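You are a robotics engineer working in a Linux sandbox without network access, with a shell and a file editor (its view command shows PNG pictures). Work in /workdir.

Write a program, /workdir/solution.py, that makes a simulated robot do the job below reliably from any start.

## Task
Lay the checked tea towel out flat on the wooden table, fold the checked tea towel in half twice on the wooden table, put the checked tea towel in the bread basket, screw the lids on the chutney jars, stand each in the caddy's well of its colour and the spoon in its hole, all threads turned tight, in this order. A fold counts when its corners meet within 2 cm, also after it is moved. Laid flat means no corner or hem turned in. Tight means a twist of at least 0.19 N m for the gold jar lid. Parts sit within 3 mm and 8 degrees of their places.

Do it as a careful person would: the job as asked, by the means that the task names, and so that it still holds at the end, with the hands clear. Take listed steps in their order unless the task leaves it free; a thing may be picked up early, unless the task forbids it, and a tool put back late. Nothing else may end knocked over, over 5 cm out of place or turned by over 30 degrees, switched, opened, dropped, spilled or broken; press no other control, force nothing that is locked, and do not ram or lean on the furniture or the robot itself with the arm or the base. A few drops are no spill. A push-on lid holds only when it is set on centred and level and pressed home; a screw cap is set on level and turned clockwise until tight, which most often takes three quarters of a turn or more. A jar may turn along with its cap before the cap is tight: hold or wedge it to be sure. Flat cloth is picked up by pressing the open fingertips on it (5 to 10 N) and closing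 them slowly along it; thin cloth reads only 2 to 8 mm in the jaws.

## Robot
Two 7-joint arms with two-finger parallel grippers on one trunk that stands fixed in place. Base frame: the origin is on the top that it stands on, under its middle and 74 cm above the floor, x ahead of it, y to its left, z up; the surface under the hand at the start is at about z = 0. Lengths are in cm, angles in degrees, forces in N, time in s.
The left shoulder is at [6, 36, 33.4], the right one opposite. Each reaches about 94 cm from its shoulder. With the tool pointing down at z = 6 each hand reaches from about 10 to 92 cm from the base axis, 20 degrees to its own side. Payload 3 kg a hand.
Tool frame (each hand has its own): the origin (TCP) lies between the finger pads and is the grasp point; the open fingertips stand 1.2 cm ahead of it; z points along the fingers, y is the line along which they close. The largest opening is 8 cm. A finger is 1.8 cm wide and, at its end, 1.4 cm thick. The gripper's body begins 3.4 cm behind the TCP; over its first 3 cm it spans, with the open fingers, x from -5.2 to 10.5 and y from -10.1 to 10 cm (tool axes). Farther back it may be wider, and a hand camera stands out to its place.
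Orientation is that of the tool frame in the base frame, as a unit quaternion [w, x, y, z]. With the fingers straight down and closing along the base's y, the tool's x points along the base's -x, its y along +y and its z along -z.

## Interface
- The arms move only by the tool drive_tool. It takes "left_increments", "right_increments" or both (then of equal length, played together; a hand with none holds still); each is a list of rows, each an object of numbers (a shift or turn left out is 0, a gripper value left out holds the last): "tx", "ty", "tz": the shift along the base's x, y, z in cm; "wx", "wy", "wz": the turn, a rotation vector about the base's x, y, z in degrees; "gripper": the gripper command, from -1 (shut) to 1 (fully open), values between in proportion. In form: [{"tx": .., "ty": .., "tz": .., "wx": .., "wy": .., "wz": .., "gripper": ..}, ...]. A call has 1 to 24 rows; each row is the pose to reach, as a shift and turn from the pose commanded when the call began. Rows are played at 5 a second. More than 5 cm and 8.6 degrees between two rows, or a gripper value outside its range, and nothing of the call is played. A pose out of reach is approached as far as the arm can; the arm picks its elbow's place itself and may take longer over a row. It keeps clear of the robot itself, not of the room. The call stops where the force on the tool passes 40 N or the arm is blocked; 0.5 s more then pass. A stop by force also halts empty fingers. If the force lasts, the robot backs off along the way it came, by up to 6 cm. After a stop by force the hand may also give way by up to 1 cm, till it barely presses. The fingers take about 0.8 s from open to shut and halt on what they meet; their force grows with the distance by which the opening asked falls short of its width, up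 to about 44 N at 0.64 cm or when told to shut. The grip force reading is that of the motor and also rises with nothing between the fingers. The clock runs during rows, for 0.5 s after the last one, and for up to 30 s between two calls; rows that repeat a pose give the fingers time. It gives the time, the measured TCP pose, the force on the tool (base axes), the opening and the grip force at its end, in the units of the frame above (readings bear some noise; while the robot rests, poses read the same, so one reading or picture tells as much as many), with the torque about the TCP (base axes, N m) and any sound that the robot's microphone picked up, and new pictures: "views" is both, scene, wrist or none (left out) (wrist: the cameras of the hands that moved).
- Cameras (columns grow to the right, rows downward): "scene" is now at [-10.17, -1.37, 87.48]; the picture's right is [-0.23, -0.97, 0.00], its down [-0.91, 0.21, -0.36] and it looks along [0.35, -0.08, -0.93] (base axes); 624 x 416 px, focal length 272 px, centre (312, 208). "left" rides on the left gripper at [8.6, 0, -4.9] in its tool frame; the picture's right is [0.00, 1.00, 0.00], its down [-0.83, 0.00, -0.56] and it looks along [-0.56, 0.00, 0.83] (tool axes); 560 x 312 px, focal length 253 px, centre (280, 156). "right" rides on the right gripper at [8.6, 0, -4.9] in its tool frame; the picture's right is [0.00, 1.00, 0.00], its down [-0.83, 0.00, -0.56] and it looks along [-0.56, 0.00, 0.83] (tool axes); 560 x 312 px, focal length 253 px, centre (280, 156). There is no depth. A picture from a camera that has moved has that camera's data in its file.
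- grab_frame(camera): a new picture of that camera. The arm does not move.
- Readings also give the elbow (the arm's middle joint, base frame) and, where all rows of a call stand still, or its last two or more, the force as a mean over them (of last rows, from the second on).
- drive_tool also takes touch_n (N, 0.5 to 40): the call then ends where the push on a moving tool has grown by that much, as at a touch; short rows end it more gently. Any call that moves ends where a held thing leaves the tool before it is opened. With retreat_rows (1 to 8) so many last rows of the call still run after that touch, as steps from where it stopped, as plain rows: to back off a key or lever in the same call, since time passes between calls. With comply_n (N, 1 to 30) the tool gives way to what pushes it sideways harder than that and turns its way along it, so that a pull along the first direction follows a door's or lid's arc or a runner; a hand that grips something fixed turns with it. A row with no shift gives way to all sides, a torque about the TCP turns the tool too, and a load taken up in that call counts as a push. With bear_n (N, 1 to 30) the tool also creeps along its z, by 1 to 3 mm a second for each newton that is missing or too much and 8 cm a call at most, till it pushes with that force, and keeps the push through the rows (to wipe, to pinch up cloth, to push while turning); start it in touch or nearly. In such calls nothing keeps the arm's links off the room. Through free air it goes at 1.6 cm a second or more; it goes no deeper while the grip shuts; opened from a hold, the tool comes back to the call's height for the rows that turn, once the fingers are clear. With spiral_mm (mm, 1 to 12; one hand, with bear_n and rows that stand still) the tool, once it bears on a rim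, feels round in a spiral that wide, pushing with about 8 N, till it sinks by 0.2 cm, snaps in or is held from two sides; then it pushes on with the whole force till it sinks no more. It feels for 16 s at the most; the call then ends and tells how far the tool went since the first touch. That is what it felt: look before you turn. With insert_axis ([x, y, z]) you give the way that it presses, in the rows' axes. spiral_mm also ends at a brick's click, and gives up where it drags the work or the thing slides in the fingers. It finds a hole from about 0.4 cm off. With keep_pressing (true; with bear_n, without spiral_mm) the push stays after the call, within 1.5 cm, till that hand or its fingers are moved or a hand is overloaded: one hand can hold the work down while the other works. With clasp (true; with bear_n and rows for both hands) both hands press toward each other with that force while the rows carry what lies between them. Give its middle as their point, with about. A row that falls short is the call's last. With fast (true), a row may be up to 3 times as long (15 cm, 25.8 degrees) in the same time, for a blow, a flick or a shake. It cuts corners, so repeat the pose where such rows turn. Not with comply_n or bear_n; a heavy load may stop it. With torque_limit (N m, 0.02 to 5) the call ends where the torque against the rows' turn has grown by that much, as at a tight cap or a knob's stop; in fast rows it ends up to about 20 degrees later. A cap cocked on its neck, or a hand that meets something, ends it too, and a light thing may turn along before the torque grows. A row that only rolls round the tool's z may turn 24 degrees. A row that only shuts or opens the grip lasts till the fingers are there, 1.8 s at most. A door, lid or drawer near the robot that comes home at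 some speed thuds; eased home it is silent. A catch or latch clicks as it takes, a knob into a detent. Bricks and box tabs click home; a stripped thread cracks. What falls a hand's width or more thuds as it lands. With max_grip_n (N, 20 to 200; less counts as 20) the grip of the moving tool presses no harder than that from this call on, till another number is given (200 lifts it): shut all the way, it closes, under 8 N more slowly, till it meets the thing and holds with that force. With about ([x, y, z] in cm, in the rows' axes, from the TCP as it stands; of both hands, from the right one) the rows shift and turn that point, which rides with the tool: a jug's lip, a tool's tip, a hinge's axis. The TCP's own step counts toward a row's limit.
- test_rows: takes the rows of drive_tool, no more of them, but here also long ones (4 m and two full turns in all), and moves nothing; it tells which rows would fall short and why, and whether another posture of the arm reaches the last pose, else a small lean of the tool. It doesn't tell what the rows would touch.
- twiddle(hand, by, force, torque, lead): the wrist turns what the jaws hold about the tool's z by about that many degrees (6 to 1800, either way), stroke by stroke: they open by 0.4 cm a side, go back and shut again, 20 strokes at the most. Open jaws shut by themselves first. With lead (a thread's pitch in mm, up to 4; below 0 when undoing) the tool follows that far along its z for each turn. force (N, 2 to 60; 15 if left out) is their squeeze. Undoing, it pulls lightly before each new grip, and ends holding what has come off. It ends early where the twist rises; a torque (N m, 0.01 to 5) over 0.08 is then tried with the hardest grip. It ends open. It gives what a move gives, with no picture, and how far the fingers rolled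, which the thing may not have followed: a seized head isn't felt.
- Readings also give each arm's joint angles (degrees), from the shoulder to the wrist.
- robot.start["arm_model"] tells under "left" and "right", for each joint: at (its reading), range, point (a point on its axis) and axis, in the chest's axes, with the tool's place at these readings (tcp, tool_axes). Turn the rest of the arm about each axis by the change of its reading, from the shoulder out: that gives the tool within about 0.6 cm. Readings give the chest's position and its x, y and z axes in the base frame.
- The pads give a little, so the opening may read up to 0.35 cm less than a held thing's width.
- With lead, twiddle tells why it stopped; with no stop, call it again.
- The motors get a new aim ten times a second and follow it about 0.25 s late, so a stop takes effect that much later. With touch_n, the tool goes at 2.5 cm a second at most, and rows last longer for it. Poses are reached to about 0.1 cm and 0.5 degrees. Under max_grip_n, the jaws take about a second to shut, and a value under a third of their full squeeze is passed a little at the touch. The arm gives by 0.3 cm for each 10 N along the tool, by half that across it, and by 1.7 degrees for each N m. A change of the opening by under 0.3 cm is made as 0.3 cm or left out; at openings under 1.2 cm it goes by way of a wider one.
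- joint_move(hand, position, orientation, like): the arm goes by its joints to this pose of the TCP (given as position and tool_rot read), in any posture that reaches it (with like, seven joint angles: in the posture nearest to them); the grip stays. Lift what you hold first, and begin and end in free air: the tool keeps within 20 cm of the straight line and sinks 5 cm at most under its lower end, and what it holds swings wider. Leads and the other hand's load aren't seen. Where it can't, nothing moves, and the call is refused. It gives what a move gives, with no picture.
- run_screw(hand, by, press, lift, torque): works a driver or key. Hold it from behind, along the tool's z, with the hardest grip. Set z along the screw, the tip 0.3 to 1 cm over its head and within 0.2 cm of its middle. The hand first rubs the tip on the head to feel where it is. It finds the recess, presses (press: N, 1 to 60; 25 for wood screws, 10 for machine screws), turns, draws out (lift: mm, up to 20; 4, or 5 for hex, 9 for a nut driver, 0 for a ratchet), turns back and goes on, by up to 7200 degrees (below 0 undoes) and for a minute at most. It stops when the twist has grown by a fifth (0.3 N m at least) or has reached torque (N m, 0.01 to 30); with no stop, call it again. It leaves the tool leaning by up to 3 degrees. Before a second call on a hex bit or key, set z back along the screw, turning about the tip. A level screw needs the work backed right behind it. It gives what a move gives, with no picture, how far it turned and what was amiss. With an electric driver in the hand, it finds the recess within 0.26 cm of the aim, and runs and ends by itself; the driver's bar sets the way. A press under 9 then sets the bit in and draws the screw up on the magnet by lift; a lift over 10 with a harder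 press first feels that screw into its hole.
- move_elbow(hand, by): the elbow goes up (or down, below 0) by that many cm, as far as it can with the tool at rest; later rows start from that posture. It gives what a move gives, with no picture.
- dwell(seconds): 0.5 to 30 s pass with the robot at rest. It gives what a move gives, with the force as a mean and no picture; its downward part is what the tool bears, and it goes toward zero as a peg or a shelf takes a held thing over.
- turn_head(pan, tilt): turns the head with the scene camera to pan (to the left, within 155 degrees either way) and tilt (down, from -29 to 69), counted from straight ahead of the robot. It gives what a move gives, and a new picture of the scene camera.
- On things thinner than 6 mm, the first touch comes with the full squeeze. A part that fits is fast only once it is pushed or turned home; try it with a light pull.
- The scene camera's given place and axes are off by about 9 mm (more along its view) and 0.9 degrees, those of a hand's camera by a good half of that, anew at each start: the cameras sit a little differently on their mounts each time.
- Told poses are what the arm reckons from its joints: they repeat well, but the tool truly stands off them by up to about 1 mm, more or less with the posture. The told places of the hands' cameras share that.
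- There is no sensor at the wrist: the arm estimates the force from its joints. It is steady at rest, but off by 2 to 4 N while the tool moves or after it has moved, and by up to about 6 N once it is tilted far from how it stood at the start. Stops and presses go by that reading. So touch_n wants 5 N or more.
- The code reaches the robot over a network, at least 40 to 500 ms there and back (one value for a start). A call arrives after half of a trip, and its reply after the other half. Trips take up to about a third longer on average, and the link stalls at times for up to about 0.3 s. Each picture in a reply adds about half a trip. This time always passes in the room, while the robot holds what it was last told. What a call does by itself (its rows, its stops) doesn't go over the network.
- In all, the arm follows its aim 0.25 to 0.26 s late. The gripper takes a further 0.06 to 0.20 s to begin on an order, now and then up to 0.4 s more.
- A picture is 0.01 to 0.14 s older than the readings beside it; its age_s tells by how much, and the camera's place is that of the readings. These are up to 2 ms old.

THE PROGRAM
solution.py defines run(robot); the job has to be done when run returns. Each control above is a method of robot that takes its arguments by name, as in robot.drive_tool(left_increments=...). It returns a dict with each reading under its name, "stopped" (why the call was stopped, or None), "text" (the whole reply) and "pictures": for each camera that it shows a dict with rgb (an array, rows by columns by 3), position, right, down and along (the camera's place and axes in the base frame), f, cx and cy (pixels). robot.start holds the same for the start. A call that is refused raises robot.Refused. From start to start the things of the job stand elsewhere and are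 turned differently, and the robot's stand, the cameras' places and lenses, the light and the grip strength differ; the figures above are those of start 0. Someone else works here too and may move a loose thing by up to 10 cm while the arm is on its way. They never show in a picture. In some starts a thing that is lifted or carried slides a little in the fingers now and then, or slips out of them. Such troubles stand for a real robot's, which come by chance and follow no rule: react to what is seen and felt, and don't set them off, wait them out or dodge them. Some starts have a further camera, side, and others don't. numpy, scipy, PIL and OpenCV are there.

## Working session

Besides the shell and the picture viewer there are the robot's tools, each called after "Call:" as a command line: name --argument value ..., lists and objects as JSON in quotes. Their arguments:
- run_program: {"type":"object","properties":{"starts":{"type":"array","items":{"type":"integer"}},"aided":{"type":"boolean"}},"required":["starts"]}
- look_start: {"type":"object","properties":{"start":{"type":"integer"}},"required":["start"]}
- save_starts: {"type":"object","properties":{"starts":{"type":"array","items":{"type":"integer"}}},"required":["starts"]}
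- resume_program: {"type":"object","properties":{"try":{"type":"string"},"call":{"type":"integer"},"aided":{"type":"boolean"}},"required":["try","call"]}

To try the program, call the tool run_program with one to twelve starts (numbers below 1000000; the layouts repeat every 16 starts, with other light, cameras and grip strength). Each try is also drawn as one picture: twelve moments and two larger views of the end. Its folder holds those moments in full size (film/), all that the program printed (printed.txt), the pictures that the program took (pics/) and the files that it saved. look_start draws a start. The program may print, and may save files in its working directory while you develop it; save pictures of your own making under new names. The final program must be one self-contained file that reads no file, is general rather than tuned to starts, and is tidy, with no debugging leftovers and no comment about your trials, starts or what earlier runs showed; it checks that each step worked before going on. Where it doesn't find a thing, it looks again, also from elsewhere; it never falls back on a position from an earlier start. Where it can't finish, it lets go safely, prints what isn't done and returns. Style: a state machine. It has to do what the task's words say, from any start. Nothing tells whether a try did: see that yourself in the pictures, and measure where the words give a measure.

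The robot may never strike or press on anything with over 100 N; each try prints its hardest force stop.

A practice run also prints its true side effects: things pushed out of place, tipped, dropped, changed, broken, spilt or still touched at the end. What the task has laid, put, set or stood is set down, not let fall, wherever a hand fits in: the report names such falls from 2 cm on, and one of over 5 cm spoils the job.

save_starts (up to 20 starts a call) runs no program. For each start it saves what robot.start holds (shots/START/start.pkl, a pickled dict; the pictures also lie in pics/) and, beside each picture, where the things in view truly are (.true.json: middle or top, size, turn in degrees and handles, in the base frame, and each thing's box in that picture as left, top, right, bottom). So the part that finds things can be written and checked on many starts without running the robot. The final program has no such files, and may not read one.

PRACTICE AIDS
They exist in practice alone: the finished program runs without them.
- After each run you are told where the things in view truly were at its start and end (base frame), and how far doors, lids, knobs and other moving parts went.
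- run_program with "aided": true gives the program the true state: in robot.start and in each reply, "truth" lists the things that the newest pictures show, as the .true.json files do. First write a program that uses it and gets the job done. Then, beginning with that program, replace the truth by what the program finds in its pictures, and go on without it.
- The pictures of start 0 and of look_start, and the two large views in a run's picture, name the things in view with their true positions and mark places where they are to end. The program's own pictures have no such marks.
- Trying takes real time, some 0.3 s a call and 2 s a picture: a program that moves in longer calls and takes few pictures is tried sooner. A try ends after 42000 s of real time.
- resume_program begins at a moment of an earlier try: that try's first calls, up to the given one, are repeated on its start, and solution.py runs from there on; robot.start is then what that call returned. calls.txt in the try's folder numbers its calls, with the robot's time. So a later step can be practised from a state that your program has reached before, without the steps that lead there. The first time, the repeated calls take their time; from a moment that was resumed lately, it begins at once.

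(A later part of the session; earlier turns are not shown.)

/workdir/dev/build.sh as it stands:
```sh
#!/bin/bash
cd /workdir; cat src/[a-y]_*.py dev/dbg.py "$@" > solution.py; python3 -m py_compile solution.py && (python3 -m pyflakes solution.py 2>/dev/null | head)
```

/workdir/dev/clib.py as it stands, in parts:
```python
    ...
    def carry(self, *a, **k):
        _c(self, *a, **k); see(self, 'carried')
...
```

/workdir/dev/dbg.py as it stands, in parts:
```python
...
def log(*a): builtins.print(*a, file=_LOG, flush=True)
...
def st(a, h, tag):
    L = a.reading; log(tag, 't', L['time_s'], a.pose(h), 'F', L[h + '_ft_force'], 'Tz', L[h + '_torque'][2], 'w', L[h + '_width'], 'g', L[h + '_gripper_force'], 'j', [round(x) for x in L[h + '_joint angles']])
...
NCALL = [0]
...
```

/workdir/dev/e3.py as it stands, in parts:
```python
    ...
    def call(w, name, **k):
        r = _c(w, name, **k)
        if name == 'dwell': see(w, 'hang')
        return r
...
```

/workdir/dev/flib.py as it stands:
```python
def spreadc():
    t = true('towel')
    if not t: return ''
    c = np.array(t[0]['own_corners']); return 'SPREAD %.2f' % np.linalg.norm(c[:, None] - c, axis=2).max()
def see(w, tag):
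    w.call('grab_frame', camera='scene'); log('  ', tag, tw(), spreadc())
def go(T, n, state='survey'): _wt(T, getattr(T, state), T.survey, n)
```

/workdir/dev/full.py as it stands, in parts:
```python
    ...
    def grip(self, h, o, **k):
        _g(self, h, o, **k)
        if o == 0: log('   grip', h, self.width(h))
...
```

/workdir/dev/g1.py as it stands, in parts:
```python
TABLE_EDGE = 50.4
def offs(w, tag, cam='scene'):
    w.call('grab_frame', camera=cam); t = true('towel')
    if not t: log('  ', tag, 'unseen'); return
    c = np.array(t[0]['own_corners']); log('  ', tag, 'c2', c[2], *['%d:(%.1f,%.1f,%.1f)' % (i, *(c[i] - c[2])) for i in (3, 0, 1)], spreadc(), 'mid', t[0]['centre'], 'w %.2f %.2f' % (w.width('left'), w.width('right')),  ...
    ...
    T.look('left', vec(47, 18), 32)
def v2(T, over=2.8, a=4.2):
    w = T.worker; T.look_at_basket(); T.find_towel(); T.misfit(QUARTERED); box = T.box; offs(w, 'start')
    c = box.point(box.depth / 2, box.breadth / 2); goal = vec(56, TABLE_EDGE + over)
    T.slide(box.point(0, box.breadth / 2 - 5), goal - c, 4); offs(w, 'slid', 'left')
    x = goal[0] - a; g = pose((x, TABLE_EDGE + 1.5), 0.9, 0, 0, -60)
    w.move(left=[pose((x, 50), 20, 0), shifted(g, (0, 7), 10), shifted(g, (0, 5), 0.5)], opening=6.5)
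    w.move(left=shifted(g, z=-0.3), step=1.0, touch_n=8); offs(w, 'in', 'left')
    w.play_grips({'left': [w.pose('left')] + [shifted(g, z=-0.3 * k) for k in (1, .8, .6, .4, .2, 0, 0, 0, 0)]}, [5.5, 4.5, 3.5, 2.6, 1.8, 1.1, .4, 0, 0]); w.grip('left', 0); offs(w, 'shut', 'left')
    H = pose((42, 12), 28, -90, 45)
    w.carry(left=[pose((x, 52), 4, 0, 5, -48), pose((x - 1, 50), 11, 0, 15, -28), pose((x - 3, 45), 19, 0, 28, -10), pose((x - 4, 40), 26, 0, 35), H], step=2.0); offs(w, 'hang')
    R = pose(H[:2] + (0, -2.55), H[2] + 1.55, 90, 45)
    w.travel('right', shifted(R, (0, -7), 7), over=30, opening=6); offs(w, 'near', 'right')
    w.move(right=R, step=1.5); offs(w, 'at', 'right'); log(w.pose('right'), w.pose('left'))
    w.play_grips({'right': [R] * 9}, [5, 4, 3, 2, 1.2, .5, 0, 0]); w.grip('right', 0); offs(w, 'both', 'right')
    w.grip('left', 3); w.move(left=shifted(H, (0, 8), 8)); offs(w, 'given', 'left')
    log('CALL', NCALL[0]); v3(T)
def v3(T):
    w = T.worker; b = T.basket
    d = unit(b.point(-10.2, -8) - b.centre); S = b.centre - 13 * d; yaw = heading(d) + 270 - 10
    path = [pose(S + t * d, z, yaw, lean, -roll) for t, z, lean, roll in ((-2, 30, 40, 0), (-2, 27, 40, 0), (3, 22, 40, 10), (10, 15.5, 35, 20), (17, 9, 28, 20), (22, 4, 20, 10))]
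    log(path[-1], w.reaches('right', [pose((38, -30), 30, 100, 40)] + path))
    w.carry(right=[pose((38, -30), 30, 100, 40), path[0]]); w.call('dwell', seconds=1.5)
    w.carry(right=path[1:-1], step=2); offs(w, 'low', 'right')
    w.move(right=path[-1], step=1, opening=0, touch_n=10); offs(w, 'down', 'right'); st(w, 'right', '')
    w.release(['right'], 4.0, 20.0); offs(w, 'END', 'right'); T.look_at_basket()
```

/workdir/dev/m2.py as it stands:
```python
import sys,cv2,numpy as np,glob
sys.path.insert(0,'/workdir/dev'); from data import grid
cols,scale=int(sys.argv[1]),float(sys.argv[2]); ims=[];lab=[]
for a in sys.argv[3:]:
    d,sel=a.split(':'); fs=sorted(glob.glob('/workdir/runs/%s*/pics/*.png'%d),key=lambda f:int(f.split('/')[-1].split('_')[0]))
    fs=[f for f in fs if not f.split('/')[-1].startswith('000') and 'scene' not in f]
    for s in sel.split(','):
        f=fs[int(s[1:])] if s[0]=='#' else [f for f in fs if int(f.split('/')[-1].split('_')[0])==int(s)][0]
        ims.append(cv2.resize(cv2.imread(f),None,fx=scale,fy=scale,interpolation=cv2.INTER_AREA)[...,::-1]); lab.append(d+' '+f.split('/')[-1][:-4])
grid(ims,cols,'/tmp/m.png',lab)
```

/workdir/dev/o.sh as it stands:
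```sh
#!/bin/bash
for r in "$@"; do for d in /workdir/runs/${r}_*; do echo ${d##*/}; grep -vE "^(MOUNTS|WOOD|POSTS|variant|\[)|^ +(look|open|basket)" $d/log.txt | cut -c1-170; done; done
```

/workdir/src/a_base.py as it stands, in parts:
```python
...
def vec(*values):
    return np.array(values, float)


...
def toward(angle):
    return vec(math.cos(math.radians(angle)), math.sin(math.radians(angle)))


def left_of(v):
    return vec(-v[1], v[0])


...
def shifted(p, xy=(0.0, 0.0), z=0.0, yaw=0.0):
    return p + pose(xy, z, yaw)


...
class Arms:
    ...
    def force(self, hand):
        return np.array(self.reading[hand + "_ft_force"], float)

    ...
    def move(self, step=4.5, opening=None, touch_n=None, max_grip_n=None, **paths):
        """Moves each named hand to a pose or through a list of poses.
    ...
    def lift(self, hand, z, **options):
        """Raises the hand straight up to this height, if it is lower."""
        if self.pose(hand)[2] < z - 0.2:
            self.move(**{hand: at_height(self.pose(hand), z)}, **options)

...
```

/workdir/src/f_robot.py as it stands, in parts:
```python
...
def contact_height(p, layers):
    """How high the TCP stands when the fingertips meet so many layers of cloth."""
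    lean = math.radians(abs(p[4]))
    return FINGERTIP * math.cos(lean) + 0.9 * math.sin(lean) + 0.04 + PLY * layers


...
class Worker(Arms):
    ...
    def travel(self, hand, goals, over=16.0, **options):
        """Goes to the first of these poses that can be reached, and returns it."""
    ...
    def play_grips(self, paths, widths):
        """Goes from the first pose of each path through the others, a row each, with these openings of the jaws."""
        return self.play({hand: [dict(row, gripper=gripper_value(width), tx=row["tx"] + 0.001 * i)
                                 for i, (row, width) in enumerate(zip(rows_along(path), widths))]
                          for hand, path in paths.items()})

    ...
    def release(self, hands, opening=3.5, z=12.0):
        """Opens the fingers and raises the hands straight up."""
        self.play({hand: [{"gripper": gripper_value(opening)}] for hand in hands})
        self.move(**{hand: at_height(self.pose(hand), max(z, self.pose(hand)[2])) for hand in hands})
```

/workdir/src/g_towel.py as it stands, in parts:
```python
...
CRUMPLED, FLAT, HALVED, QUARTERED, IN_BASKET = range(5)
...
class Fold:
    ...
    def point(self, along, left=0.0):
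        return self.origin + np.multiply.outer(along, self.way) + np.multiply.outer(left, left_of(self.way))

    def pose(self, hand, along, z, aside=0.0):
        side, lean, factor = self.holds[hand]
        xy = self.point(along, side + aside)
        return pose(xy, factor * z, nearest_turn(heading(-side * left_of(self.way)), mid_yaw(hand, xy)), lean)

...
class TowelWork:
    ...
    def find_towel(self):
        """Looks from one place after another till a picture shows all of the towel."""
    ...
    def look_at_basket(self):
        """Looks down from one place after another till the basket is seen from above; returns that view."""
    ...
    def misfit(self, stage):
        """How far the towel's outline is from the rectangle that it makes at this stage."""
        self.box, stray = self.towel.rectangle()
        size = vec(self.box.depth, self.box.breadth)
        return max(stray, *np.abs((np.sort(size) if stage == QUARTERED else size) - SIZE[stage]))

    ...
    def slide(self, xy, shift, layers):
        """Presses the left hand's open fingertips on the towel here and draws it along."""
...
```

```bash
cd /workdir && dev/o.sh 149; python3 dev/m2.py 3 0.7 149_start29:#-9,#-8,#-7,#-6,#-5,#-4,#-3,#-2,#-1
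```

```text
149_start29
   start c2 [59.  35.1  0.1] 3:(0.7,0.1,0.4) 0:(0.2,0.7,0.4) 1:(-0.8,-0.2,1.8) SPREAD 2.07 mid [52.4, 25.7, 0.4] w 0.00 2.71 call 255
   slid c2 [55.6 52.2  0. ] 3:(0.7,0.1,0.4) 0:(0.2,0.8,0.4) 1:(-0.6,-0.1,1.8) SPREAD 1.92 mid [49.0, 42.9, 0.4] w 7.98 2.71 call 261
   in c2 [55.6 52.2  0. ] 3:(0.7,0.1,0.4) 0:(0.2,0.8,0.4) 1:(-0.6,-0.1,1.8) SPREAD 1.92 mid [49.0, 42.9, 0.4] w 6.49 2.71 call 264
   grip left 0.5
   shut c2 [55.6 52.3  0.4] 3:(0.7,-0.2,1.0) 0:(0.2,0.3,1.5) 1:(-0.7,-0.9,2.1) SPREAD 2.39 mid [49.0, 43.1, 0.5] w 0.50 2.71 call 267
   hang c2 [43.6 10.3 29.8] 3:(-1.5,-1.8,1.0) 0:(-1.9,-0.5,1.4) 1:(-3.1,-0.3,-0.2) SPREAD 3.12 mid [41.8, 9.1, 18.7] w 0.44 2.71 call 270
   near c2 [43.5 10.8 29.8] 3:(-1.3,-2.3,0.9) 0:(-1.8,-0.9,1.3) 1:(-3.0,-0.7,-0.3) SPREAD 3.10 mid [42.3, 9.5, 18.6] w 0.44 6.01 call 273
   at c2 [43.5 10.8 29.8] 3:(-1.4,-2.3,0.9) 0:(-1.8,-0.9,1.3) 1:(-3.0,-0.7,-0.3) SPREAD 3.10 mid [42.3, 9.4, 18.6] w 0.44 6.01 call 275
   grip right 0.53
   both c2 [42.2 11.4 28.6] 3:(0.0,-2.9,2.2) 0:(-0.3,-1.6,2.5) 1:(-0.4,-1.6,0.4) SPREAD 3.64 mid [42.1, 9.5, 18.7] w 0.44 0.53 call 278
   given c2 [42.1 11.4 28.5] 3:(0.1,-2.8,2.3) 0:(-0.2,-1.5,2.6) 1:(-0.3,-1.5,0.5) SPREAD 3.62 mid [42.0, 9.5, 18.7] w 3.04 0.53 call 281
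CALL 281
   low c2 [ 17.7 -59.4   7.7] 3:(0.1,-2.2,2.8) 0:(-0.7,-1.1,2.6) 1:(0.1,-1.5,0.7) SPREAD 3.56 mid [24.1, -59.6, 3.3] w 3.04 0.53 call 286
   down c2 [ 13.6 -62.6   2.5] 3:(0.2,-1.6,3.1) 0:(-0.5,-0.6,2.8) 1:(0.1,-1.3,0.9) SPREAD 3.49 mid [20.7, -61.7, 1.7] w 3.04 0.53 call 288
 t 466.9 [ 13.77 -64.01   4.06 115.74  20.03 -10.02] F [1.7, 1.1, 2.0] Tz 0.05 w 0.53 g 22.4 j [-53, 12, -20, 159, 19, 33, -209]
   END c2 [ 12.9 -66.1   3.4] 3:(-1.6,-2.0,-2.0) 0:(-2.6,-1.4,-1.9) 1:(-1.1,-0.6,-2.8) SPREAD 3.51 mid [20.7, -61.8, 1.4] w 3.04 4.03 call 291
end call 294
```

View /tmp/m.png

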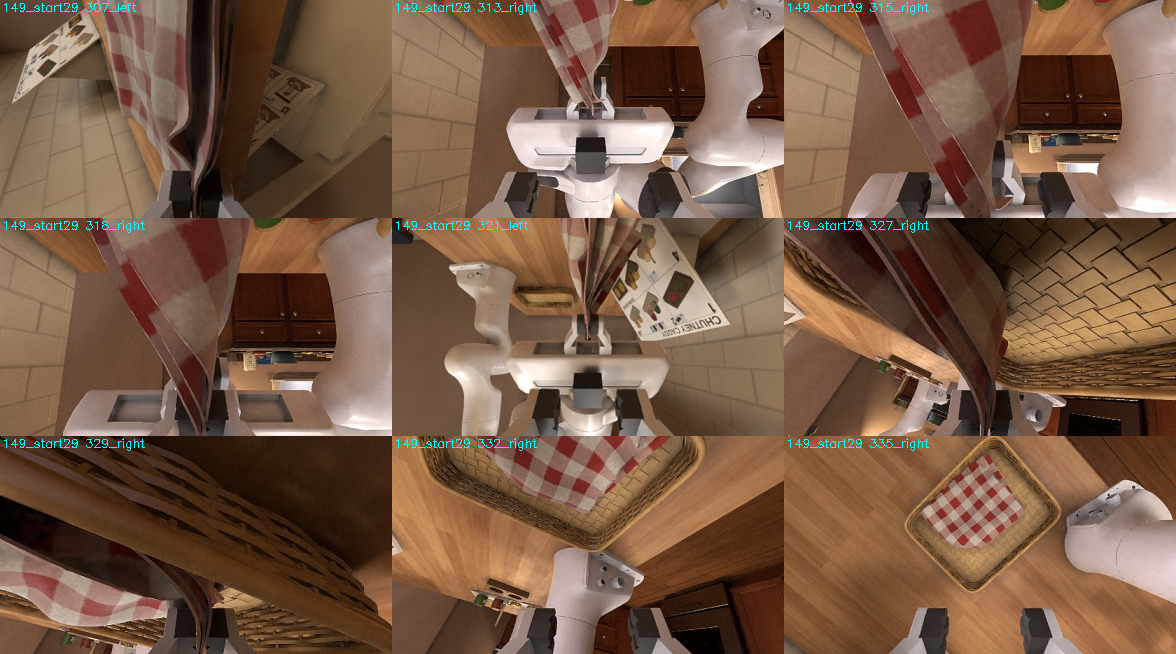

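```bash
cd /workdir; python3 - <<'E'
s=open('dev/g1.py').read()
s=s.replace("def v2(T, over=2.8, a=4.2):","def v2(T, over=2.9, a=1.7):").replace("R = pose(H[:2] + (0, -2.55), H[2] + 1.55, 90, 45)","R = pose(H[:2] + (0, -1.55), H[2] - 2.12, 90, 45)")
s=s.replace("(17, 9, 28, 20), (22, 4, 20, 10))]","(16, 10, 28, 25), (20.5, 5.5, 20, 20))]").replace("pose(S + t * d, z, yaw, lean, -roll)","pose(S + t * d - 0.5 * left_of(d), z, yaw, lean, -roll)")
open('dev/g1.py','w').write(s)
E
echo 0 > dev/variant.txt; dev/build.sh dev/clib.py dev/flib.py dev/g1.py src/z_main.py dev/full.py dev/r5.py
```

```text
(no output)
```

Call:
resume_program --try "135_start29" --call 245 --aided true

```text
start 29: the program ran to its end; ended at 479 s after 49 calls; force stops 0; side effects: none; picture: runs/150_start29/film.png
truly, at the start (base frame, cm): checked tea towel middle [22.6, -24.2, 1.8], its own corners [[19.6, -16.6, 0.1], [14.1, -22.2, 2.0], [29.0, -35.4, 0.3], [36.9, -20.6, 0.1]], 31% lying open; wooden table top [36.9, -26.2, 0.0], turned -90.0 degrees; bread basket top [20.9, -58.8, 0.5], turned -92.0 degrees; wooden caddy middle [21.2, 2.3, 1.2], turned -99.0 degrees; cilantro chutney jar middle [30.9, 23.8, 3.0], turned -78.0 degrees; tomato chutney jar middle [23.3, 22.2, 3.0], turned -78.0 degrees; chutney spoon middle [20.2, 18.2, 6.3], turned -78.0 degrees; gold jar lid middle [15.7, 20.6, 1.1], turned -78.0 degrees; gold jar lid middle [8.0, 18.9, 1.1], turned -78.0 degrees; leaflet middle [62.4, -24.8, 13.3], turned -96.0 degrees; bread basket middle [20.9, -58.8, 2.0], turned -92.0 degrees
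truly, at the end (base frame, cm): checked tea towel middle [19.9, -61.6, 1.1], its own corners [[7.9, -65.9, 1.7], [8.0, -66.0, 0.6], [10.5, -65.2, 2.0], [9.8, -66.2, 1.3]], 27% lying open; wooden table top [36.9, -26.2, 0.0], turned -90.0 degrees; bread basket top [20.9, -58.8, 0.5], turned -92.0 degrees; wooden caddy middle [21.2, 2.3, 1.2], turned -99.0 degrees; cilantro chutney jar middle [30.9, 23.8, 3.0], turned -78.0 degrees; tomato chutney jar middle [23.3, 22.2, 3.0], turned -78.0 degrees; chutney spoon middle [20.2, 18.2, 6.3], turned -78.0 degrees; gold jar lid middle [15.7, 20.6, 1.1], turned -78.0 degrees; gold jar lid middle [8.0, 18.9, 1.1], turned -78.0 degrees; bread basket middle [20.9, -58.8, 2.0], turned -92.0 degrees; narrow dish middle [19.5, 21.4, 1.3], turned -78.0 degrees
```

```bash
cd /workdir && dev/o.sh 150; python3 dev/m2.py 3 0.7 150_start29:#-9,#-8,#-7,#-6,#-5,#-4,#-3,#-2,#-1
```

```text
150_start29
   start c2 [59.  35.1  0.1] 3:(0.7,0.1,0.4) 0:(0.2,0.7,0.4) 1:(-0.8,-0.2,1.8) SPREAD 2.07 mid [52.4, 25.7, 0.4] w 0.00 2.71 call 255
   slid c2 [55.6 52.2  0. ] 3:(0.7,0.1,0.4) 0:(0.2,0.8,0.4) 1:(-0.6,-0.1,1.8) SPREAD 1.92 mid [49.0, 42.9, 0.4] w 7.98 2.71 call 261
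   in c2 [55.6 52.2  0. ] 3:(0.7,0.1,0.4) 0:(0.2,0.8,0.4) 1:(-0.6,-0.1,1.8) SPREAD 1.92 mid [49.0, 42.9, 0.4] w 6.49 2.71 call 264
   grip left 0.63
   shut c2 [55.7 51.9  0.8] 3:(0.7,0.2,0.2) 0:(0.1,0.8,0.8) 1:(-0.2,0.7,0.9) SPREAD 1.24 mid [49.1, 43.1, 0.4] w 0.63 2.71 call 267
   hang c2 [42.  10.9 28.8] 3:(0.0,-0.1,0.6) 0:(-0.1,1.0,0.9) 1:(-0.2,1.1,0.4) SPREAD 1.35 mid [42.0, 9.9, 17.4] w 0.44 2.71 call 270
   near c2 [42.  11.  28.8] 3:(0.0,-0.1,0.6) 0:(-0.1,0.9,0.9) 1:(-0.2,1.0,0.4) SPREAD 1.28 mid [42.2, 9.9, 17.4] w 0.44 6.01 call 273
   at c2 [42.  11.  28.8] 3:(0.0,-0.1,0.6) 0:(-0.1,0.9,0.9) 1:(-0.2,1.0,0.4) SPREAD 1.28 mid [42.2, 9.9, 17.4] w 0.44 6.01 call 275
   grip right 0.48
   both c2 [42.1 11.  28.8] 3:(-0.1,-0.2,0.6) 0:(-0.2,0.9,0.9) 1:(-0.3,1.0,0.4) SPREAD 1.29 mid [41.9, 10.0, 17.4] w 0.44 0.48 call 278
   given c2 [43.1 11.  28.7] 3:(-1.4,-0.2,0.7) 0:(-1.3,0.9,1.0) 1:(-2.6,0.9,-0.1) SPREAD 2.75 mid [42.0, 9.9, 17.4] w 3.04 0.50 call 281
CALL 281
   low c2 [ 17.7 -59.   12.8] 3:(-1.4,-0.7,0.1) 0:(-1.9,0.4,0.0) 1:(-2.3,-0.4,-1.6) SPREAD 2.83 mid [22.7, -59.7, 4.2] w 3.04 0.50 call 286
   down c2 [ 14.  -61.1   8.2] 3:(-1.4,-0.6,0.2) 0:(-1.9,0.5,-0.1) 1:(-2.3,-0.6,-1.5) SPREAD 2.81 mid [20.9, -61.3, 2.4] w 3.04 0.50 call 288
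 t 470.9 [ 14.59 -62.7    5.53 116.1   19.8  -20.03] F [1.4, 1.0, 0.5] Tz 0.01 w 0.5 g 4.7 j [32, -19, -118, 160, -10, 37, -194]
   END c2 [ 10.5 -65.2   2. ] 3:(-0.7,-1.0,-0.7) 0:(-2.6,-0.7,-0.3) 1:(-2.5,-0.8,-1.4) SPREAD 2.97 mid [19.9, -61.6, 1.1] w 3.04 3.99 call 291
end call 294
```

View /tmp/m.png

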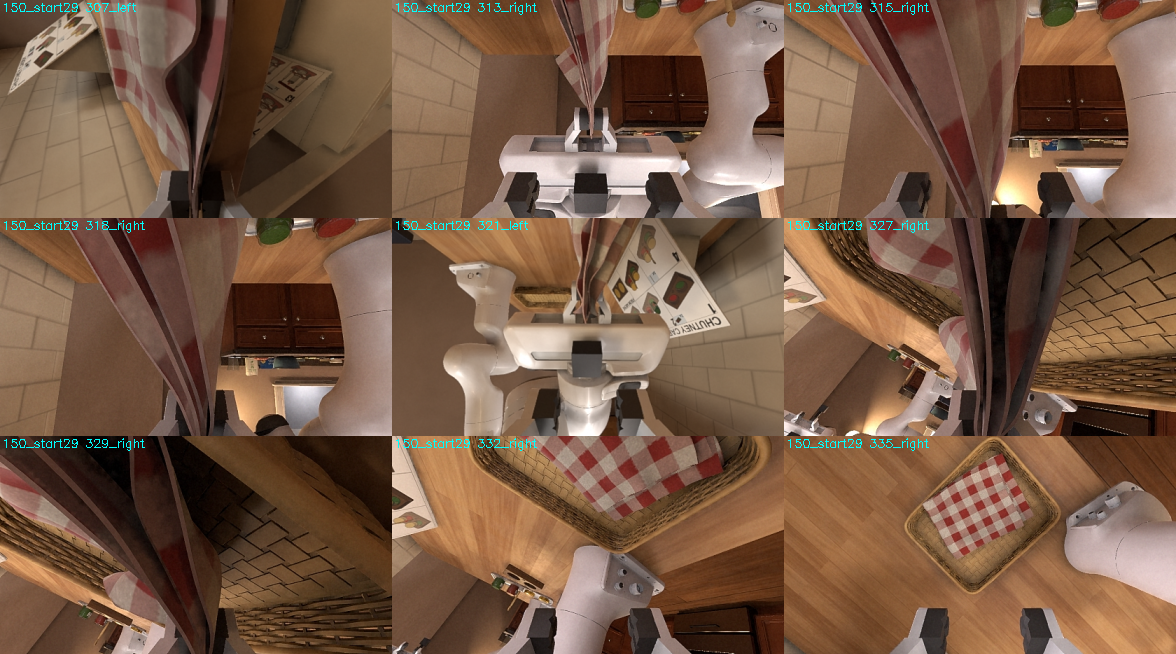

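```bash
cd /workdir; cat >> dev/g1.py <<'E'
def v4(T, over=2.9, a=1.7):
    w = T.worker; T.look_at_basket(); T.find_towel(); T.misfit(QUARTERED); box = T.box; offs(w, 'start')
    c = box.point(box.depth / 2, box.breadth / 2); goal = vec(56, TABLE_EDGE + over)
    T.slide(box.point(0, box.breadth / 2 - 5), goal - c, 4)
    x = goal[0] - a - .2; g = pose((x, TABLE_EDGE + 1.6), 0.9, 0, 15, -60)
    w.move(left=[pose((x, 50), 20, 0), shifted(g, (0, 7), 10), shifted(g, (0, 5), 0.5)], opening=6.5)
    w.move(left=shifted(g, z=-0.3), step=1.0, touch_n=8)
    w.play_grips({'left': [w.pose('left')] + [shifted(g, z=-0.3 * k) for k in (1, .8, .6, .4, .2, 0, 0, 0, 0)]}, [5.5, 4.5, 3.5, 2.6, 1.8, 1.1, .4, 0, 0]); w.grip('left', 0); offs(w, 'shut', 'left')
    H = pose((37, -14), 29, -60, 55); e = toward(-60)
    w.carry(left=[pose((x, 52), 4, 0, 20, -48), pose((x - 1, 50), 11, 0, 30, -28), pose((x - 3, 45), 19, 0, 43, -10), pose((x - 4, 40), 27, 0, 50), H], step=2.5); offs(w, 'hang')
    u, v = np.r_[math.cos(math.radians(40)) * e, math.sin(math.radians(40))], np.r_[-math.sin(math.radians(40)) * e, math.cos(math.radians(40))]
    R = np.r_[H[:3] - 0.1 * u - 2.9 * v, -60, -65, 0]
    w.travel('right', shifted(R, 8 * e, 3.5), over=30, opening=7); offs(w, 'near', 'right')
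    w.move(right=R, step=1.5); offs(w, 'at', 'right'); log(w.pose('right') - R, w.force('right'))
    w.play_grips({'right': [R] * 9}, [5, 4, 3, 2, 1.2, .5, 0, 0]); w.grip('right', 0); offs(w, 'both'); log(w.force('right'))
    w.grip('left', 3); w.move(left=shifted(H, -9 * e, 6)); offs(w, 'given', 'left')
    log('CALL', NCALL[0]); v5(T)
def v5(T):
    w = T.worker; b = T.basket
    E = b.point(-6.6, -4.8); d = toward(b.yaw - 135)
    path = [pose(E - t * d, z, b.yaw + yaw, lean, roll) for t, z, yaw, lean, roll in ((23, 27, -45, -56, 0), (23, 24.5, -45, -56, 0), (18, 20, -45, -56, 10), (11.5, 13.5, -35, -48, 20), (5, 7.5, -20, -32, 15), (1.5, 3.8, -5, -18, 5), (0, 2.2, 0, -15, 0))]
    w.carry(right=path[0]); w.call('dwell', seconds=1.5)
    w.carry(right=path[1:-1], step=2); offs(w, 'low', 'right')
    w.move(right=path[-1], step=.5, opening=0, touch_n=10); offs(w, 'down', 'right'); st(w, 'right', '')
    w.release(['right'], 3.0, 8.0); offs(w, 'END', 'right'); T.look_at_basket()
E
echo "135_start29 3 1 245 v4(T)" > dev/resume.txt
echo 0 > dev/variant.txt; dev/build.sh dev/clib.py dev/flib.py dev/g1.py src/z_main.py dev/full.py dev/r5.py
```

```text
(no output)
```

Call:
resume_program --try "135_start29" --call 245 --aided true

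```text
start 29: the program ran to its end; ended at 475 s after 46 calls; force stops 0; side effects: none; picture: runs/151_start29/film.png
truly, at the start (base frame, cm): checked tea towel middle [22.6, -24.2, 1.8], its own corners [[19.6, -16.6, 0.1], [14.1, -22.2, 2.0], [29.0, -35.4, 0.3], [36.9, -20.6, 0.1]], 31% lying open; wooden table top [36.9, -26.2, 0.0], turned -90.0 degrees; bread basket top [20.9, -58.8, 0.5], turned -92.0 degrees; wooden caddy middle [21.2, 2.3, 1.2], turned -99.0 degrees; cilantro chutney jar middle [30.9, 23.8, 3.0], turned -78.0 degrees; tomato chutney jar middle [23.3, 22.2, 3.0], turned -78.0 degrees; chutney spoon middle [20.2, 18.2, 6.3], turned -78.0 degrees; gold jar lid middle [15.7, 20.6, 1.1], turned -78.0 degrees; gold jar lid middle [8.0, 18.9, 1.1], turned -78.0 degrees; leaflet middle [62.4, -24.8, 13.3], turned -96.0 degrees; bread basket middle [20.9, -58.8, 2.0], turned -92.0 degrees
truly, at the end (base frame, cm): checked tea towel middle [20.6, -60.5, 0.9], its own corners [[9.9, -66.9, 1.2], [10.2, -66.9, 0.6], [11.3, -65.5, 3.0], [10.6, -66.7, 1.3]], 26% lying open; wooden table top [36.9, -26.2, 0.0], turned -90.0 degrees; bread basket top [20.9, -58.8, 0.5], turned -92.0 degrees; wooden caddy middle [21.2, 2.3, 1.2], turned -99.0 degrees; cilantro chutney jar middle [30.9, 23.8, 3.0], turned -78.0 degrees; tomato chutney jar middle [23.3, 22.2, 3.0], turned -78.0 degrees; chutney spoon middle [20.2, 18.2, 6.3], turned -78.0 degrees; gold jar lid middle [15.7, 20.6, 1.1], turned -78.0 degrees; gold jar lid middle [8.0, 18.9, 1.1], turned -78.0 degrees; bread basket middle [20.9, -58.8, 2.0], turned -92.0 degrees; leaflet middle [62.4, -24.8, 13.3], turned -96.0 degrees
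```

```bash
cd /workdir && dev/o.sh 151; python3 dev/m2.py 3 0.7 151_start29:#-7,#-6,#-4,#-3,#-2,#-1
```

```text
151_start29
   start c2 [59.  35.1  0.1] 3:(0.7,0.1,0.4) 0:(0.2,0.7,0.4) 1:(-0.8,-0.2,1.8) SPREAD 2.07 mid [52.4, 25.7, 0.4] w 0.00 2.71 call 255
   grip left 0.55
   shut c2 [55.8 52.   0.8] 3:(0.7,0.2,0.3) 0:(0.1,0.8,0.7) 1:(-0.2,0.7,0.8) SPREAD 1.14 mid [49.2, 43.2, 0.4] w 0.55 2.71 call 265
   hang c2 [ 37.8 -15.2  29.8] 3:(0.0,-0.3,0.7) 0:(-0.5,0.5,1.0) 1:(-0.7,0.7,0.5) SPREAD 1.24 mid [37.6, -15.7, 18.4] w 0.44 2.71 call 268
   near c2 [ 37.8 -15.2  29.8] 3:(0.0,-0.3,0.7) 0:(-0.5,0.5,1.0) 1:(-0.7,0.7,0.5) SPREAD 1.24 mid [38.1, -15.6, 18.4] w 0.44 6.93 call 271
   at c2 [ 37.8 -15.2  29.8] 3:(0.0,-0.3,0.7) 0:(-0.5,0.5,1.0) 1:(-0.7,0.7,0.5) SPREAD 1.24 mid [38.1, -15.6, 18.4] w 0.44 6.93 call 273
   grip right 0.44
   both c2 [ 37.8 -15.2  29.8] 3:(0.0,-0.3,0.7) 0:(-0.5,0.5,1.0) 1:(-0.7,0.7,0.5) SPREAD 1.24 mid [37.9, -15.6, 18.4] w 0.42 0.44 call 276
   given c2 [ 38.4 -14.7  29.8] 3:(-0.6,-0.8,0.7) 0:(-1.5,-0.2,1.0) 1:(-2.4,-0.6,-0.2) SPREAD 2.48 mid [38.0, -15.6, 18.3] w 3.02 0.44 call 279
CALL 279
   low c2 [ 12.8 -61.    5.7] 3:(-0.4,-1.1,0.7) 0:(-1.3,-1.0,0.1) 1:(-0.6,-2.3,-0.8) SPREAD 2.51 mid [21.5, -59.7, 1.8] w 3.02 0.42 call 283
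   down c2 [ 11.5 -62.    4.2] 3:(-0.2,-1.0,0.7) 0:(-1.0,-1.6,0.1) 1:(0.3,-2.9,-0.7) SPREAD 3.00 mid [20.7, -60.2, 1.4] w 3.02 0.44 call 285
 t 464.1 [ 14.2  -63.12   2.5   -3.37 -14.95   0.14] F [0.5, 1.3, 4.9] Tz 0.19 w 0.44 g 23.3 j [-66, 12, -11, 164, -58, 14, -16]
   END c2 [ 11.3 -65.5   3. ] 3:(-0.7,-1.2,-1.7) 0:(-1.4,-1.4,-1.8) 1:(-1.1,-1.4,-2.4) SPREAD 2.99 mid [20.6, -60.5, 0.9] w 3.02 3.04 call 288
end call 291
```

View /tmp/m.png

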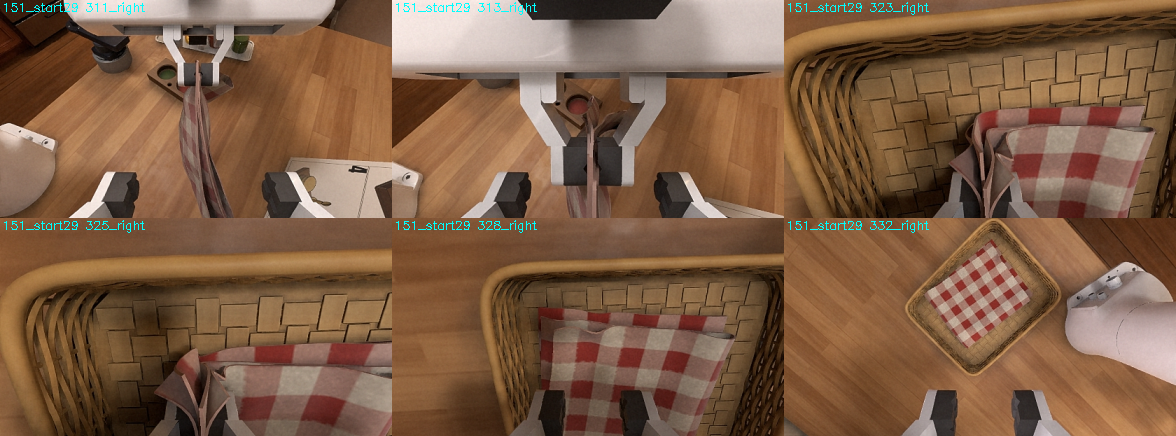

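```bash
cd /workdir; python3 - <<'E'
s=open('dev/g1.py').read()
s=s.replace("E = b.point(-6.6, -4.8)","E = b.point(-6.0, -4.2)").replace("""    w.release(['right'], 3.0, 8.0); offs(w, 'END', 'right'); T.look_at_basket()
""","""    w.release(['right'], 3.0, 8.0); offs(w, 'free', 'right')
    p = pose(b.point(-8.3, -5.4), 0, b.yaw - 20, -15); p[2] = contact_height(p, 4) + .5
    w.move(right=shifted(p, -4.2 * d, 5), opening=0); w.move(right=[shifted(p, -4.2 * d, .8), shifted(p, -2 * d, .35), shifted(p, z=.25)], step=1); offs(w, 'wiped', 'right')
    w.move(right=shifted(p, z=-.3), step=.3); st(w, 'right', ''); w.lift('right', 8)
    offs(w, 'END', 'right'); T.look_at_basket()
""")
open('dev/g1.py','w').write(s)
E
echo 0 > dev/variant.txt; dev/build.sh dev/clib.py dev/flib.py dev/g1.py src/z_main.py dev/full.py dev/r5.py
```

```text
(no output)
```

Call:
resume_program --try "135_start29" --call 245 --aided true

```text
start 29: the program ran to its end; ended at 484 s after 52 calls; force stops 0; side effects: none; picture: runs/152_start29/film.png
truly, at the start (base frame, cm): checked tea towel middle [22.6, -24.2, 1.8], its own corners [[19.6, -16.6, 0.1], [14.1, -22.2, 2.0], [29.0, -35.4, 0.3], [36.9, -20.6, 0.1]], 31% lying open; wooden table top [36.9, -26.2, 0.0], turned -90.0 degrees; bread basket top [20.9, -58.8, 0.5], turned -92.0 degrees; wooden caddy middle [21.2, 2.3, 1.2], turned -99.0 degrees; cilantro chutney jar middle [30.9, 23.8, 3.0], turned -78.0 degrees; tomato chutney jar middle [23.3, 22.2, 3.0], turned -78.0 degrees; chutney spoon middle [20.2, 18.2, 6.3], turned -78.0 degrees; gold jar lid middle [15.7, 20.6, 1.1], turned -78.0 degrees; gold jar lid middle [8.0, 18.9, 1.1], turned -78.0 degrees; leaflet middle [62.4, -24.8, 13.3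], turned -96.0 degrees; bread basket middle [20.9, -58.8, 2.0], turned -92.0 degrees
truly, at the end (base frame, cm): checked tea towel middle [21.2, -60.4, 0.9], its own corners [[10.6, -66.9, 1.1], [10.8, -67.0, 0.6], [11.2, -65.8, 2.2], [11.2, -66.8, 1.2]], 26% lying open; wooden table top [36.9, -26.2, 0.0], turned -90.0 degrees; bread basket top [20.9, -58.8, 0.5], turned -92.0 degrees; wooden caddy middle [21.2, 2.3, 1.2], turned -99.0 degrees; cilantro chutney jar middle [30.9, 23.8, 3.0], turned -78.0 degrees; tomato chutney jar middle [23.3, 22.2, 3.0], turned -78.0 degrees; chutney spoon middle [20.2, 18.2, 6.3], turned -78.0 degrees; gold jar lid middle [15.7, 20.6, 1.1], turned -78.0 degrees; gold jar lid middle [8.0, 18.9, 1.1], turned -78.0 degrees; bread basket middle [20.9, -58.8, 2.0], turned -92.0 degrees; leaflet middle [62.4, -24.8, 13.3], turned -96.0 degrees
```

```bash
cd /workdir && dev/o.sh 152 | tail -9; python3 dev/m2.py 2 1 152_start29:#-4,#-3,#-2,#-1; cat src/d_towel.py
```

```text
CALL 279
   low c2 [ 13.4 -60.9   5.5] 3:(-0.4,-1.2,0.6) 0:(-1.1,-1.1,0.0) 1:(-0.5,-2.4,-0.9) SPREAD 2.61 mid [22.1, -59.3, 1.8] w 3.04 0.50 call 283
   down c2 [ 12.4 -62.    4.1] 3:(-0.3,-1.0,0.8) 0:(-0.9,-1.5,0.2) 1:(0.5,-3.0,-0.7) SPREAD 3.12 mid [21.4, -60.0, 1.3] w 3.04 0.44 call 285
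 t 471.6 [ 15.11 -62.99   2.63  -1.76 -15.53   1.03] F [0.5, 1.2, 2.7] Tz 0.04 w 0.44 g 22.9 j [-66, 12, -8, 164, -54, 16, -19]
   free c2 [ 11.9 -65.5   2.9] 3:(-0.5,-1.1,-1.7) 0:(-1.0,-1.3,-1.8) 1:(-0.8,-1.3,-2.3) SPREAD 2.76 mid [21.3, -60.3, 0.9] w 3.04 3.04 call 288
   wiped c2 [ 11.  -66.    1.5] 3:(0.1,-0.9,-0.6) 0:(-0.4,-0.9,-0.7) 1:(-0.2,-1.0,-0.9) SPREAD 1.36 mid [21.1, -60.4, 0.9] w 3.04 0.00 call 291
 t 479.0 [ 12.7  -64.28   2.41 -20.66 -14.58  -0.09] F [0.2, 1.4, 3.9] Tz 0.23 w 0.0 g 16.1 j [-68, 13, -10, 164, -43, 15, -15]
   END c2 [ 11.2 -65.8   2.2] 3:(0.0,-1.0,-1.0) 0:(-0.6,-1.1,-1.1) 1:(-0.4,-1.2,-1.6) SPREAD 2.04 mid [21.2, -60.4, 0.9] w 3.04 0.00 call 294
end call 297


# ---------------------------------------------------------------- finding the towel

LENGTH, WIDTH, CHECK = 39.6, 31.5, 1.98
FINGER_ROW = 228  # a hand camera sees its own fingers below this row


class Corner:
    """A point of the towel's outline, the heading from it into the cloth, and how like a true corner it looks."""

    def __init__(self, xy, inward, likeness):
        self.xy, self.inward, self.likeness = xy, inward, likeness


class Rectangle:
    """A rectangle on the table; `ahead` is the direction of its sides that lies nearest to x."""

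    def __init__(self, centre, yaw, depth, breadth):
        self.centre, self.yaw, self.depth, self.breadth = centre, yaw, depth, breadth
        self.ahead, self.left = toward(yaw), toward(yaw + 90)

    def point(self, ahead, left):
        return self.centre + np.multiply.outer(ahead, self.ahead) + np.multiply.outer(left, self.left)

    def corners(self):
        return self.point(self.depth / 2 * vec(-1, -1, 1, 1), self.breadth / 2 * vec(-1, 1, 1, -1))


def checks(along, across):
    """The redness of the weave at these distances from the outer edges of a red check."""
    first, second = (np.clip(0.5 + 1.5 * np.sin(np.pi * d / CHECK), 0, 1) for d in (along, across))
    return 0.25 * (first + second) + 0.5 * first * second


def woodiness(red, yellow):
    """A measure of colour that is lower for both the white and the red of the cloth than for the wood next to it."""
    return yellow - 0.6 * np.maximum(red - yellow - 0.15, 0)


def correlation(a, b):
    a, b = (x - x.mean(axis=-1, keepdims=True) for x in (a, b))
    return (a * b).sum(axis=-1) / np.sqrt((a * a).sum(axis=-1) * (b * b).sum(axis=-1) + 1e-9)


class Towel:
    """The towel as one picture shows it, mapped onto the level z. Its red checks tell it from other things."""

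    def __init__(self, view, near, reach=32.0, z=0.15, last_row=FINGER_ROW):
        grid = self.grid = Grid(near - reach, near + reach, 0.14)
        colours = view.sample(grid.xy, z)
        seen = np.isfinite(colours[..., 0]) & (view.project(with_height(grid.xy, z))[..., 1] < last_row)
        red, yellow = (np.where(seen, tint, 0).astype(np.float32)
                       for tint in view.tint(cv2.GaussianBlur(np.nan_to_num(colours), (0, 0), 1.0)))
        self.redness = red
        spots = cv2.morphologyEx(((red > 0.12) & (red - yellow > 0.3)).astype(np.uint8), cv2.MORPH_OPEN, grid.disc(0.3))
        labels, count = ndimage.label(cv2.dilate(spots, grid.disc(2.2)))
        numbers = [ndimage.label(spots * (labels == label))[1] for label in range(1, count + 1)]
        self.found = max(numbers, default=0) >= 3
        if not self.found:
            return
        mask = self.cloth_around(spots * (labels == 1 + np.argmax(numbers)), red, yellow, seen)
        contour = max(cv2.findContours(mask, cv2.RETR_EXTERNAL, cv2.CHAIN_APPROX_NONE)[0], key=cv2.contourArea)
        self.mask = cv2.drawContours(np.zeros_like(mask), [contour], 0, 1, cv2.FILLED)
        self.soft_mask = cv2.GaussianBlur(self.mask.astype(np.float32), (0, 0), 1.0)
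        self.outline = grid.low + grid.cell * contour[:, 0]
        self.centre = grid.xy[self.mask > 0].mean(axis=0)
        self.area = self.mask.sum() * grid.cell ** 2
        self.in_sight = cv2.erode(seen.astype(np.uint8), grid.disc(0.7), borderValue=0)
        self.rim = self.outline[self.in_sight[contour[:, 0, 1], contour[:, 0, 0]] > 0]
        self.whole = len(self.rim) == len(self.outline)

    def cloth_around(self, spots, red, yellow, seen):
        """Tells cloth from the wood next to it, even where that shines."""
        grid = self.grid
        distance = ndimage.distance_transform_edt(spots == 0) * grid.cell
        core = cv2.morphologyEx(spots, cv2.MORPH_CLOSE, grid.disc(2.4)) > 0
        shade = woodiness(red, yellow)
        cloth = grid.mean_where(shade, core & (cv2.dilate(spots, grid.disc(0.3)) == 0), 2.0)
        shade = np.minimum(shade - cloth, 0.3)
        wood = grid.mean_over(cv2.dilate(grid.mean_over(shade * seen, 0.4), grid.disc(1.5)), 0.8)
        for _ in range(3):
            mask = seen & (((shade < wood / 2) & (distance < 3.4)) | (core & (shade < 0.09)))
            mask = cv2.morphologyEx(mask.astype(np.uint8), cv2.MORPH_OPEN, grid.disc(0.15))
            bare = seen & (ndimage.binary_fill_holes(cv2.dilate(mask, grid.disc(0.3))) == 0) & (shade > 0.02)
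            wood = grid.mean_where(shade, bare, 0.6)
        filled = ndimage.binary_fill_holes(mask).astype(np.uint8)
        return filled & cv2.dilate(cv2.morphologyEx(filled, cv2.MORPH_OPEN, grid.disc(0.9)), grid.disc(0.45))

    def corners(self, least=0.72):
        """The true corners that lie flat and free, the clearest first."""
        cover = self.grid.at(self.grid.mean_over(self.mask, 2.0), self.outline)
        peaks = (cover == ndimage.minimum_filter1d(cover, 31, mode="wrap")) & (cover > 0.15) & (cover < 0.4)
        peaks &= self.grid.at(self.in_sight, self.outline) > 0.9
        fitted = sorted((self.fit_corner(xy) for xy in self.outline[peaks]), key=lambda corner: -corner.likeness)
        return [corner for i, corner in enumerate(fitted)
                if corner.likeness > least and all(norm(corner.xy - other.xy) > 2 for other in fitted[:i])]

    def inward_at(self, xy, radius):
        close = (self.mask > 0) & (np.linalg.norm(self.grid.xy - xy, axis=2) < radius)
        return heading(self.grid.xy[close].mean(axis=0) - xy)

    def fit_corner(self, guess):
        """Fits two square edges to the outline here and compares the cloth between them with the weave."""
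        steps = np.arange(0.3, 4.6, 0.3)
        rim = np.concatenate([np.c_[steps, 0 * steps + gap] for gap in (0.2, 0.45, -0.2, -0.45)])
        rim, side = np.r_[rim, rim[:, ::-1]], np.tile(np.sign(rim[:, 1]), 2)
        shifts, inward = np.arange(-0.75, 0.76, 0.15), self.inward_at(guess, 3.5)
        places = guess + np.array(list(itertools.product(shifts, shifts)))
        best = (-1.0,)
        for angle in inward + np.arange(-12, 12.1, 2):
            edges = np.array([toward(angle - 45), toward(angle + 45)])
            fits = (2 * self.grid.at(self.soft_mask, places[:, None] + rim @ edges) - 1) @ side / len(side)
            best = max(best, (fits.max(), angle, places[fits.argmax()], edges), key=lambda trial: trial[0])
        fit, angle, xy, edges = best
        patch = np.array(list(itertools.product(steps, steps)))
        weaves = np.array([checks(*(patch + CHECK * vec(*phase)).T) for phase in itertools.product((0, 1), (0, 1))])
        return Corner(xy, angle, min(fit, correlation(weaves, self.grid.at(self.redness, xy + patch @ edges)).max()))

    def tip(self, direction):
        """The end of the towel in this direction: a true corner if one lies there, else its farthest point."""
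        reach = self.outline @ direction
        corners = [corner for corner in self.corners(0.6) if corner.xy @ direction > reach.max() - 2.5]
        xy = self.outline[reach.argmax()]
        return corners[0] if corners else Corner(xy, self.inward_at(xy, 7.0), 0.0)

    def skew(self, corner):
        """By how much a corner's edges are turned from the weave that shows in the towel's middle."""
        close = np.linalg.norm(self.grid.xy - self.centre, axis=2) < 6.0
        waves = np.exp(1j * np.pi / CHECK * self.grid.xy[close] @ np.array([toward(angle) for angle in range(180)]).T)
        strength = np.abs((self.redness[close] - self.redness[close].mean()) @ waves)
        return abs(nearest_turn(corner.inward - 45 - np.argmax(strength[:90] + strength[90:]), 0, 90))

    def long_side(self, corner):
        """1 if a corner's long edge is its left one, -1 if it is its right one, and 0 where that does not show."""
        left, right = (((self.outline - corner.xy) @ toward(corner.inward + turn)).max() for turn in (45, -45))
        return int(np.sign(left - right)) if max(left, right) > WIDTH + 0.5 else 0

    def rectangle(self):
        """The rectangle along the outline's four sides, and how far the outline strays from it."""
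        centre, _, angle = cv2.minAreaRect(self.outline.astype(np.float32))
        centre, yaw = np.array(centre), nearest_turn(angle, 0.0, 90.0)
        for _ in range(3):
            local = (self.outline - centre) @ np.array([toward(yaw), toward(yaw + 90)]).T
            sides = np.c_[local, -local]
            nearest = (sides - sides.max(axis=0)).argmax(axis=1)
            offsets = np.array([np.median(sides[nearest == i, i]) for i in range(4)])
            across, gaps = (sides[np.arange(len(sides)), (nearest + k) % 4] for k in (1, 0))
            gaps = gaps - offsets[nearest]
            centre = centre + (offsets[:2] - offsets[2:]) / 2 @ np.array([toward(yaw), toward(yaw + 90)])
            yaw -= math.degrees(np.clip(gaps, -0.5, 0.5) @ across / (across @ across))
        box = Rectangle(centre, yaw, *(offsets[:2] + offsets[2:] + self.grid.cell))
        missing = max(np.linalg.norm(self.outline - corner, axis=1).min() for corner in box.corners())
        return box, max(np.abs(gaps).max(), missing - 0.3)

    def evenness(self, box):
        """How well the worst patch of the rectangle shows one regular weave that runs along its sides."""
        steps = np.arange(-2.8, 2.9, 0.4)
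        patch = np.array(list(itertools.product(steps, steps)))
        phases = np.arange(0, 2 * CHECK, CHECK / 6)
        weaves = np.array([checks(*(patch + phase).T) for phase in itertools.product(phases, phases)])
        spans = [np.linspace(3.4 - size / 2, size / 2 - 3.4, round(size / 3.5)) for size in (box.depth, box.breadth)]
        return min(correlation(weaves, self.grid.at(self.redness, box.point(*(patch + middle).T))).max()
                   for middle in itertools.product(*spans))


def fit_end(outline, end, way, breadth):
    """Fits the end of a strip about this broad to points of its outline; returns its middle and the way toward it."""
    expected = breadth
    for _ in range(12):
        along, across = ((outline - end) @ np.array([way, left_of(way)]).T).T
        beside, side = np.abs(across) - breadth / 2, np.sign(across)
        front = along > beside
        gaps = np.where(front, along, beside)
        used = (along > -9) & (np.abs(gaps) < 4) & (np.hypot(along, beside) > 2)
        if min((used & front).sum(), (used & ~front).sum()) < 15:
            raise Setback("the edge to fold onto is not to be seen")
        slopes = np.c_[front, ~front * side, ~front / 2, np.where(front, -across, side * along)]
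        weights = used / np.sqrt(np.maximum(np.abs(gaps), 0.15))
        ahead, left, wider, turn = np.linalg.lstsq(np.r_[slopes * weights[:, None], [(0, 0, 2, 0)]],
                                                   np.r_[gaps * weights, 2 * (expected - breadth)], rcond=None)[0]
        end, way, breadth = end + ahead * way + left * left_of(way), toward(heading(way) + math.degrees(turn)), breadth + wider
    return end, way
```

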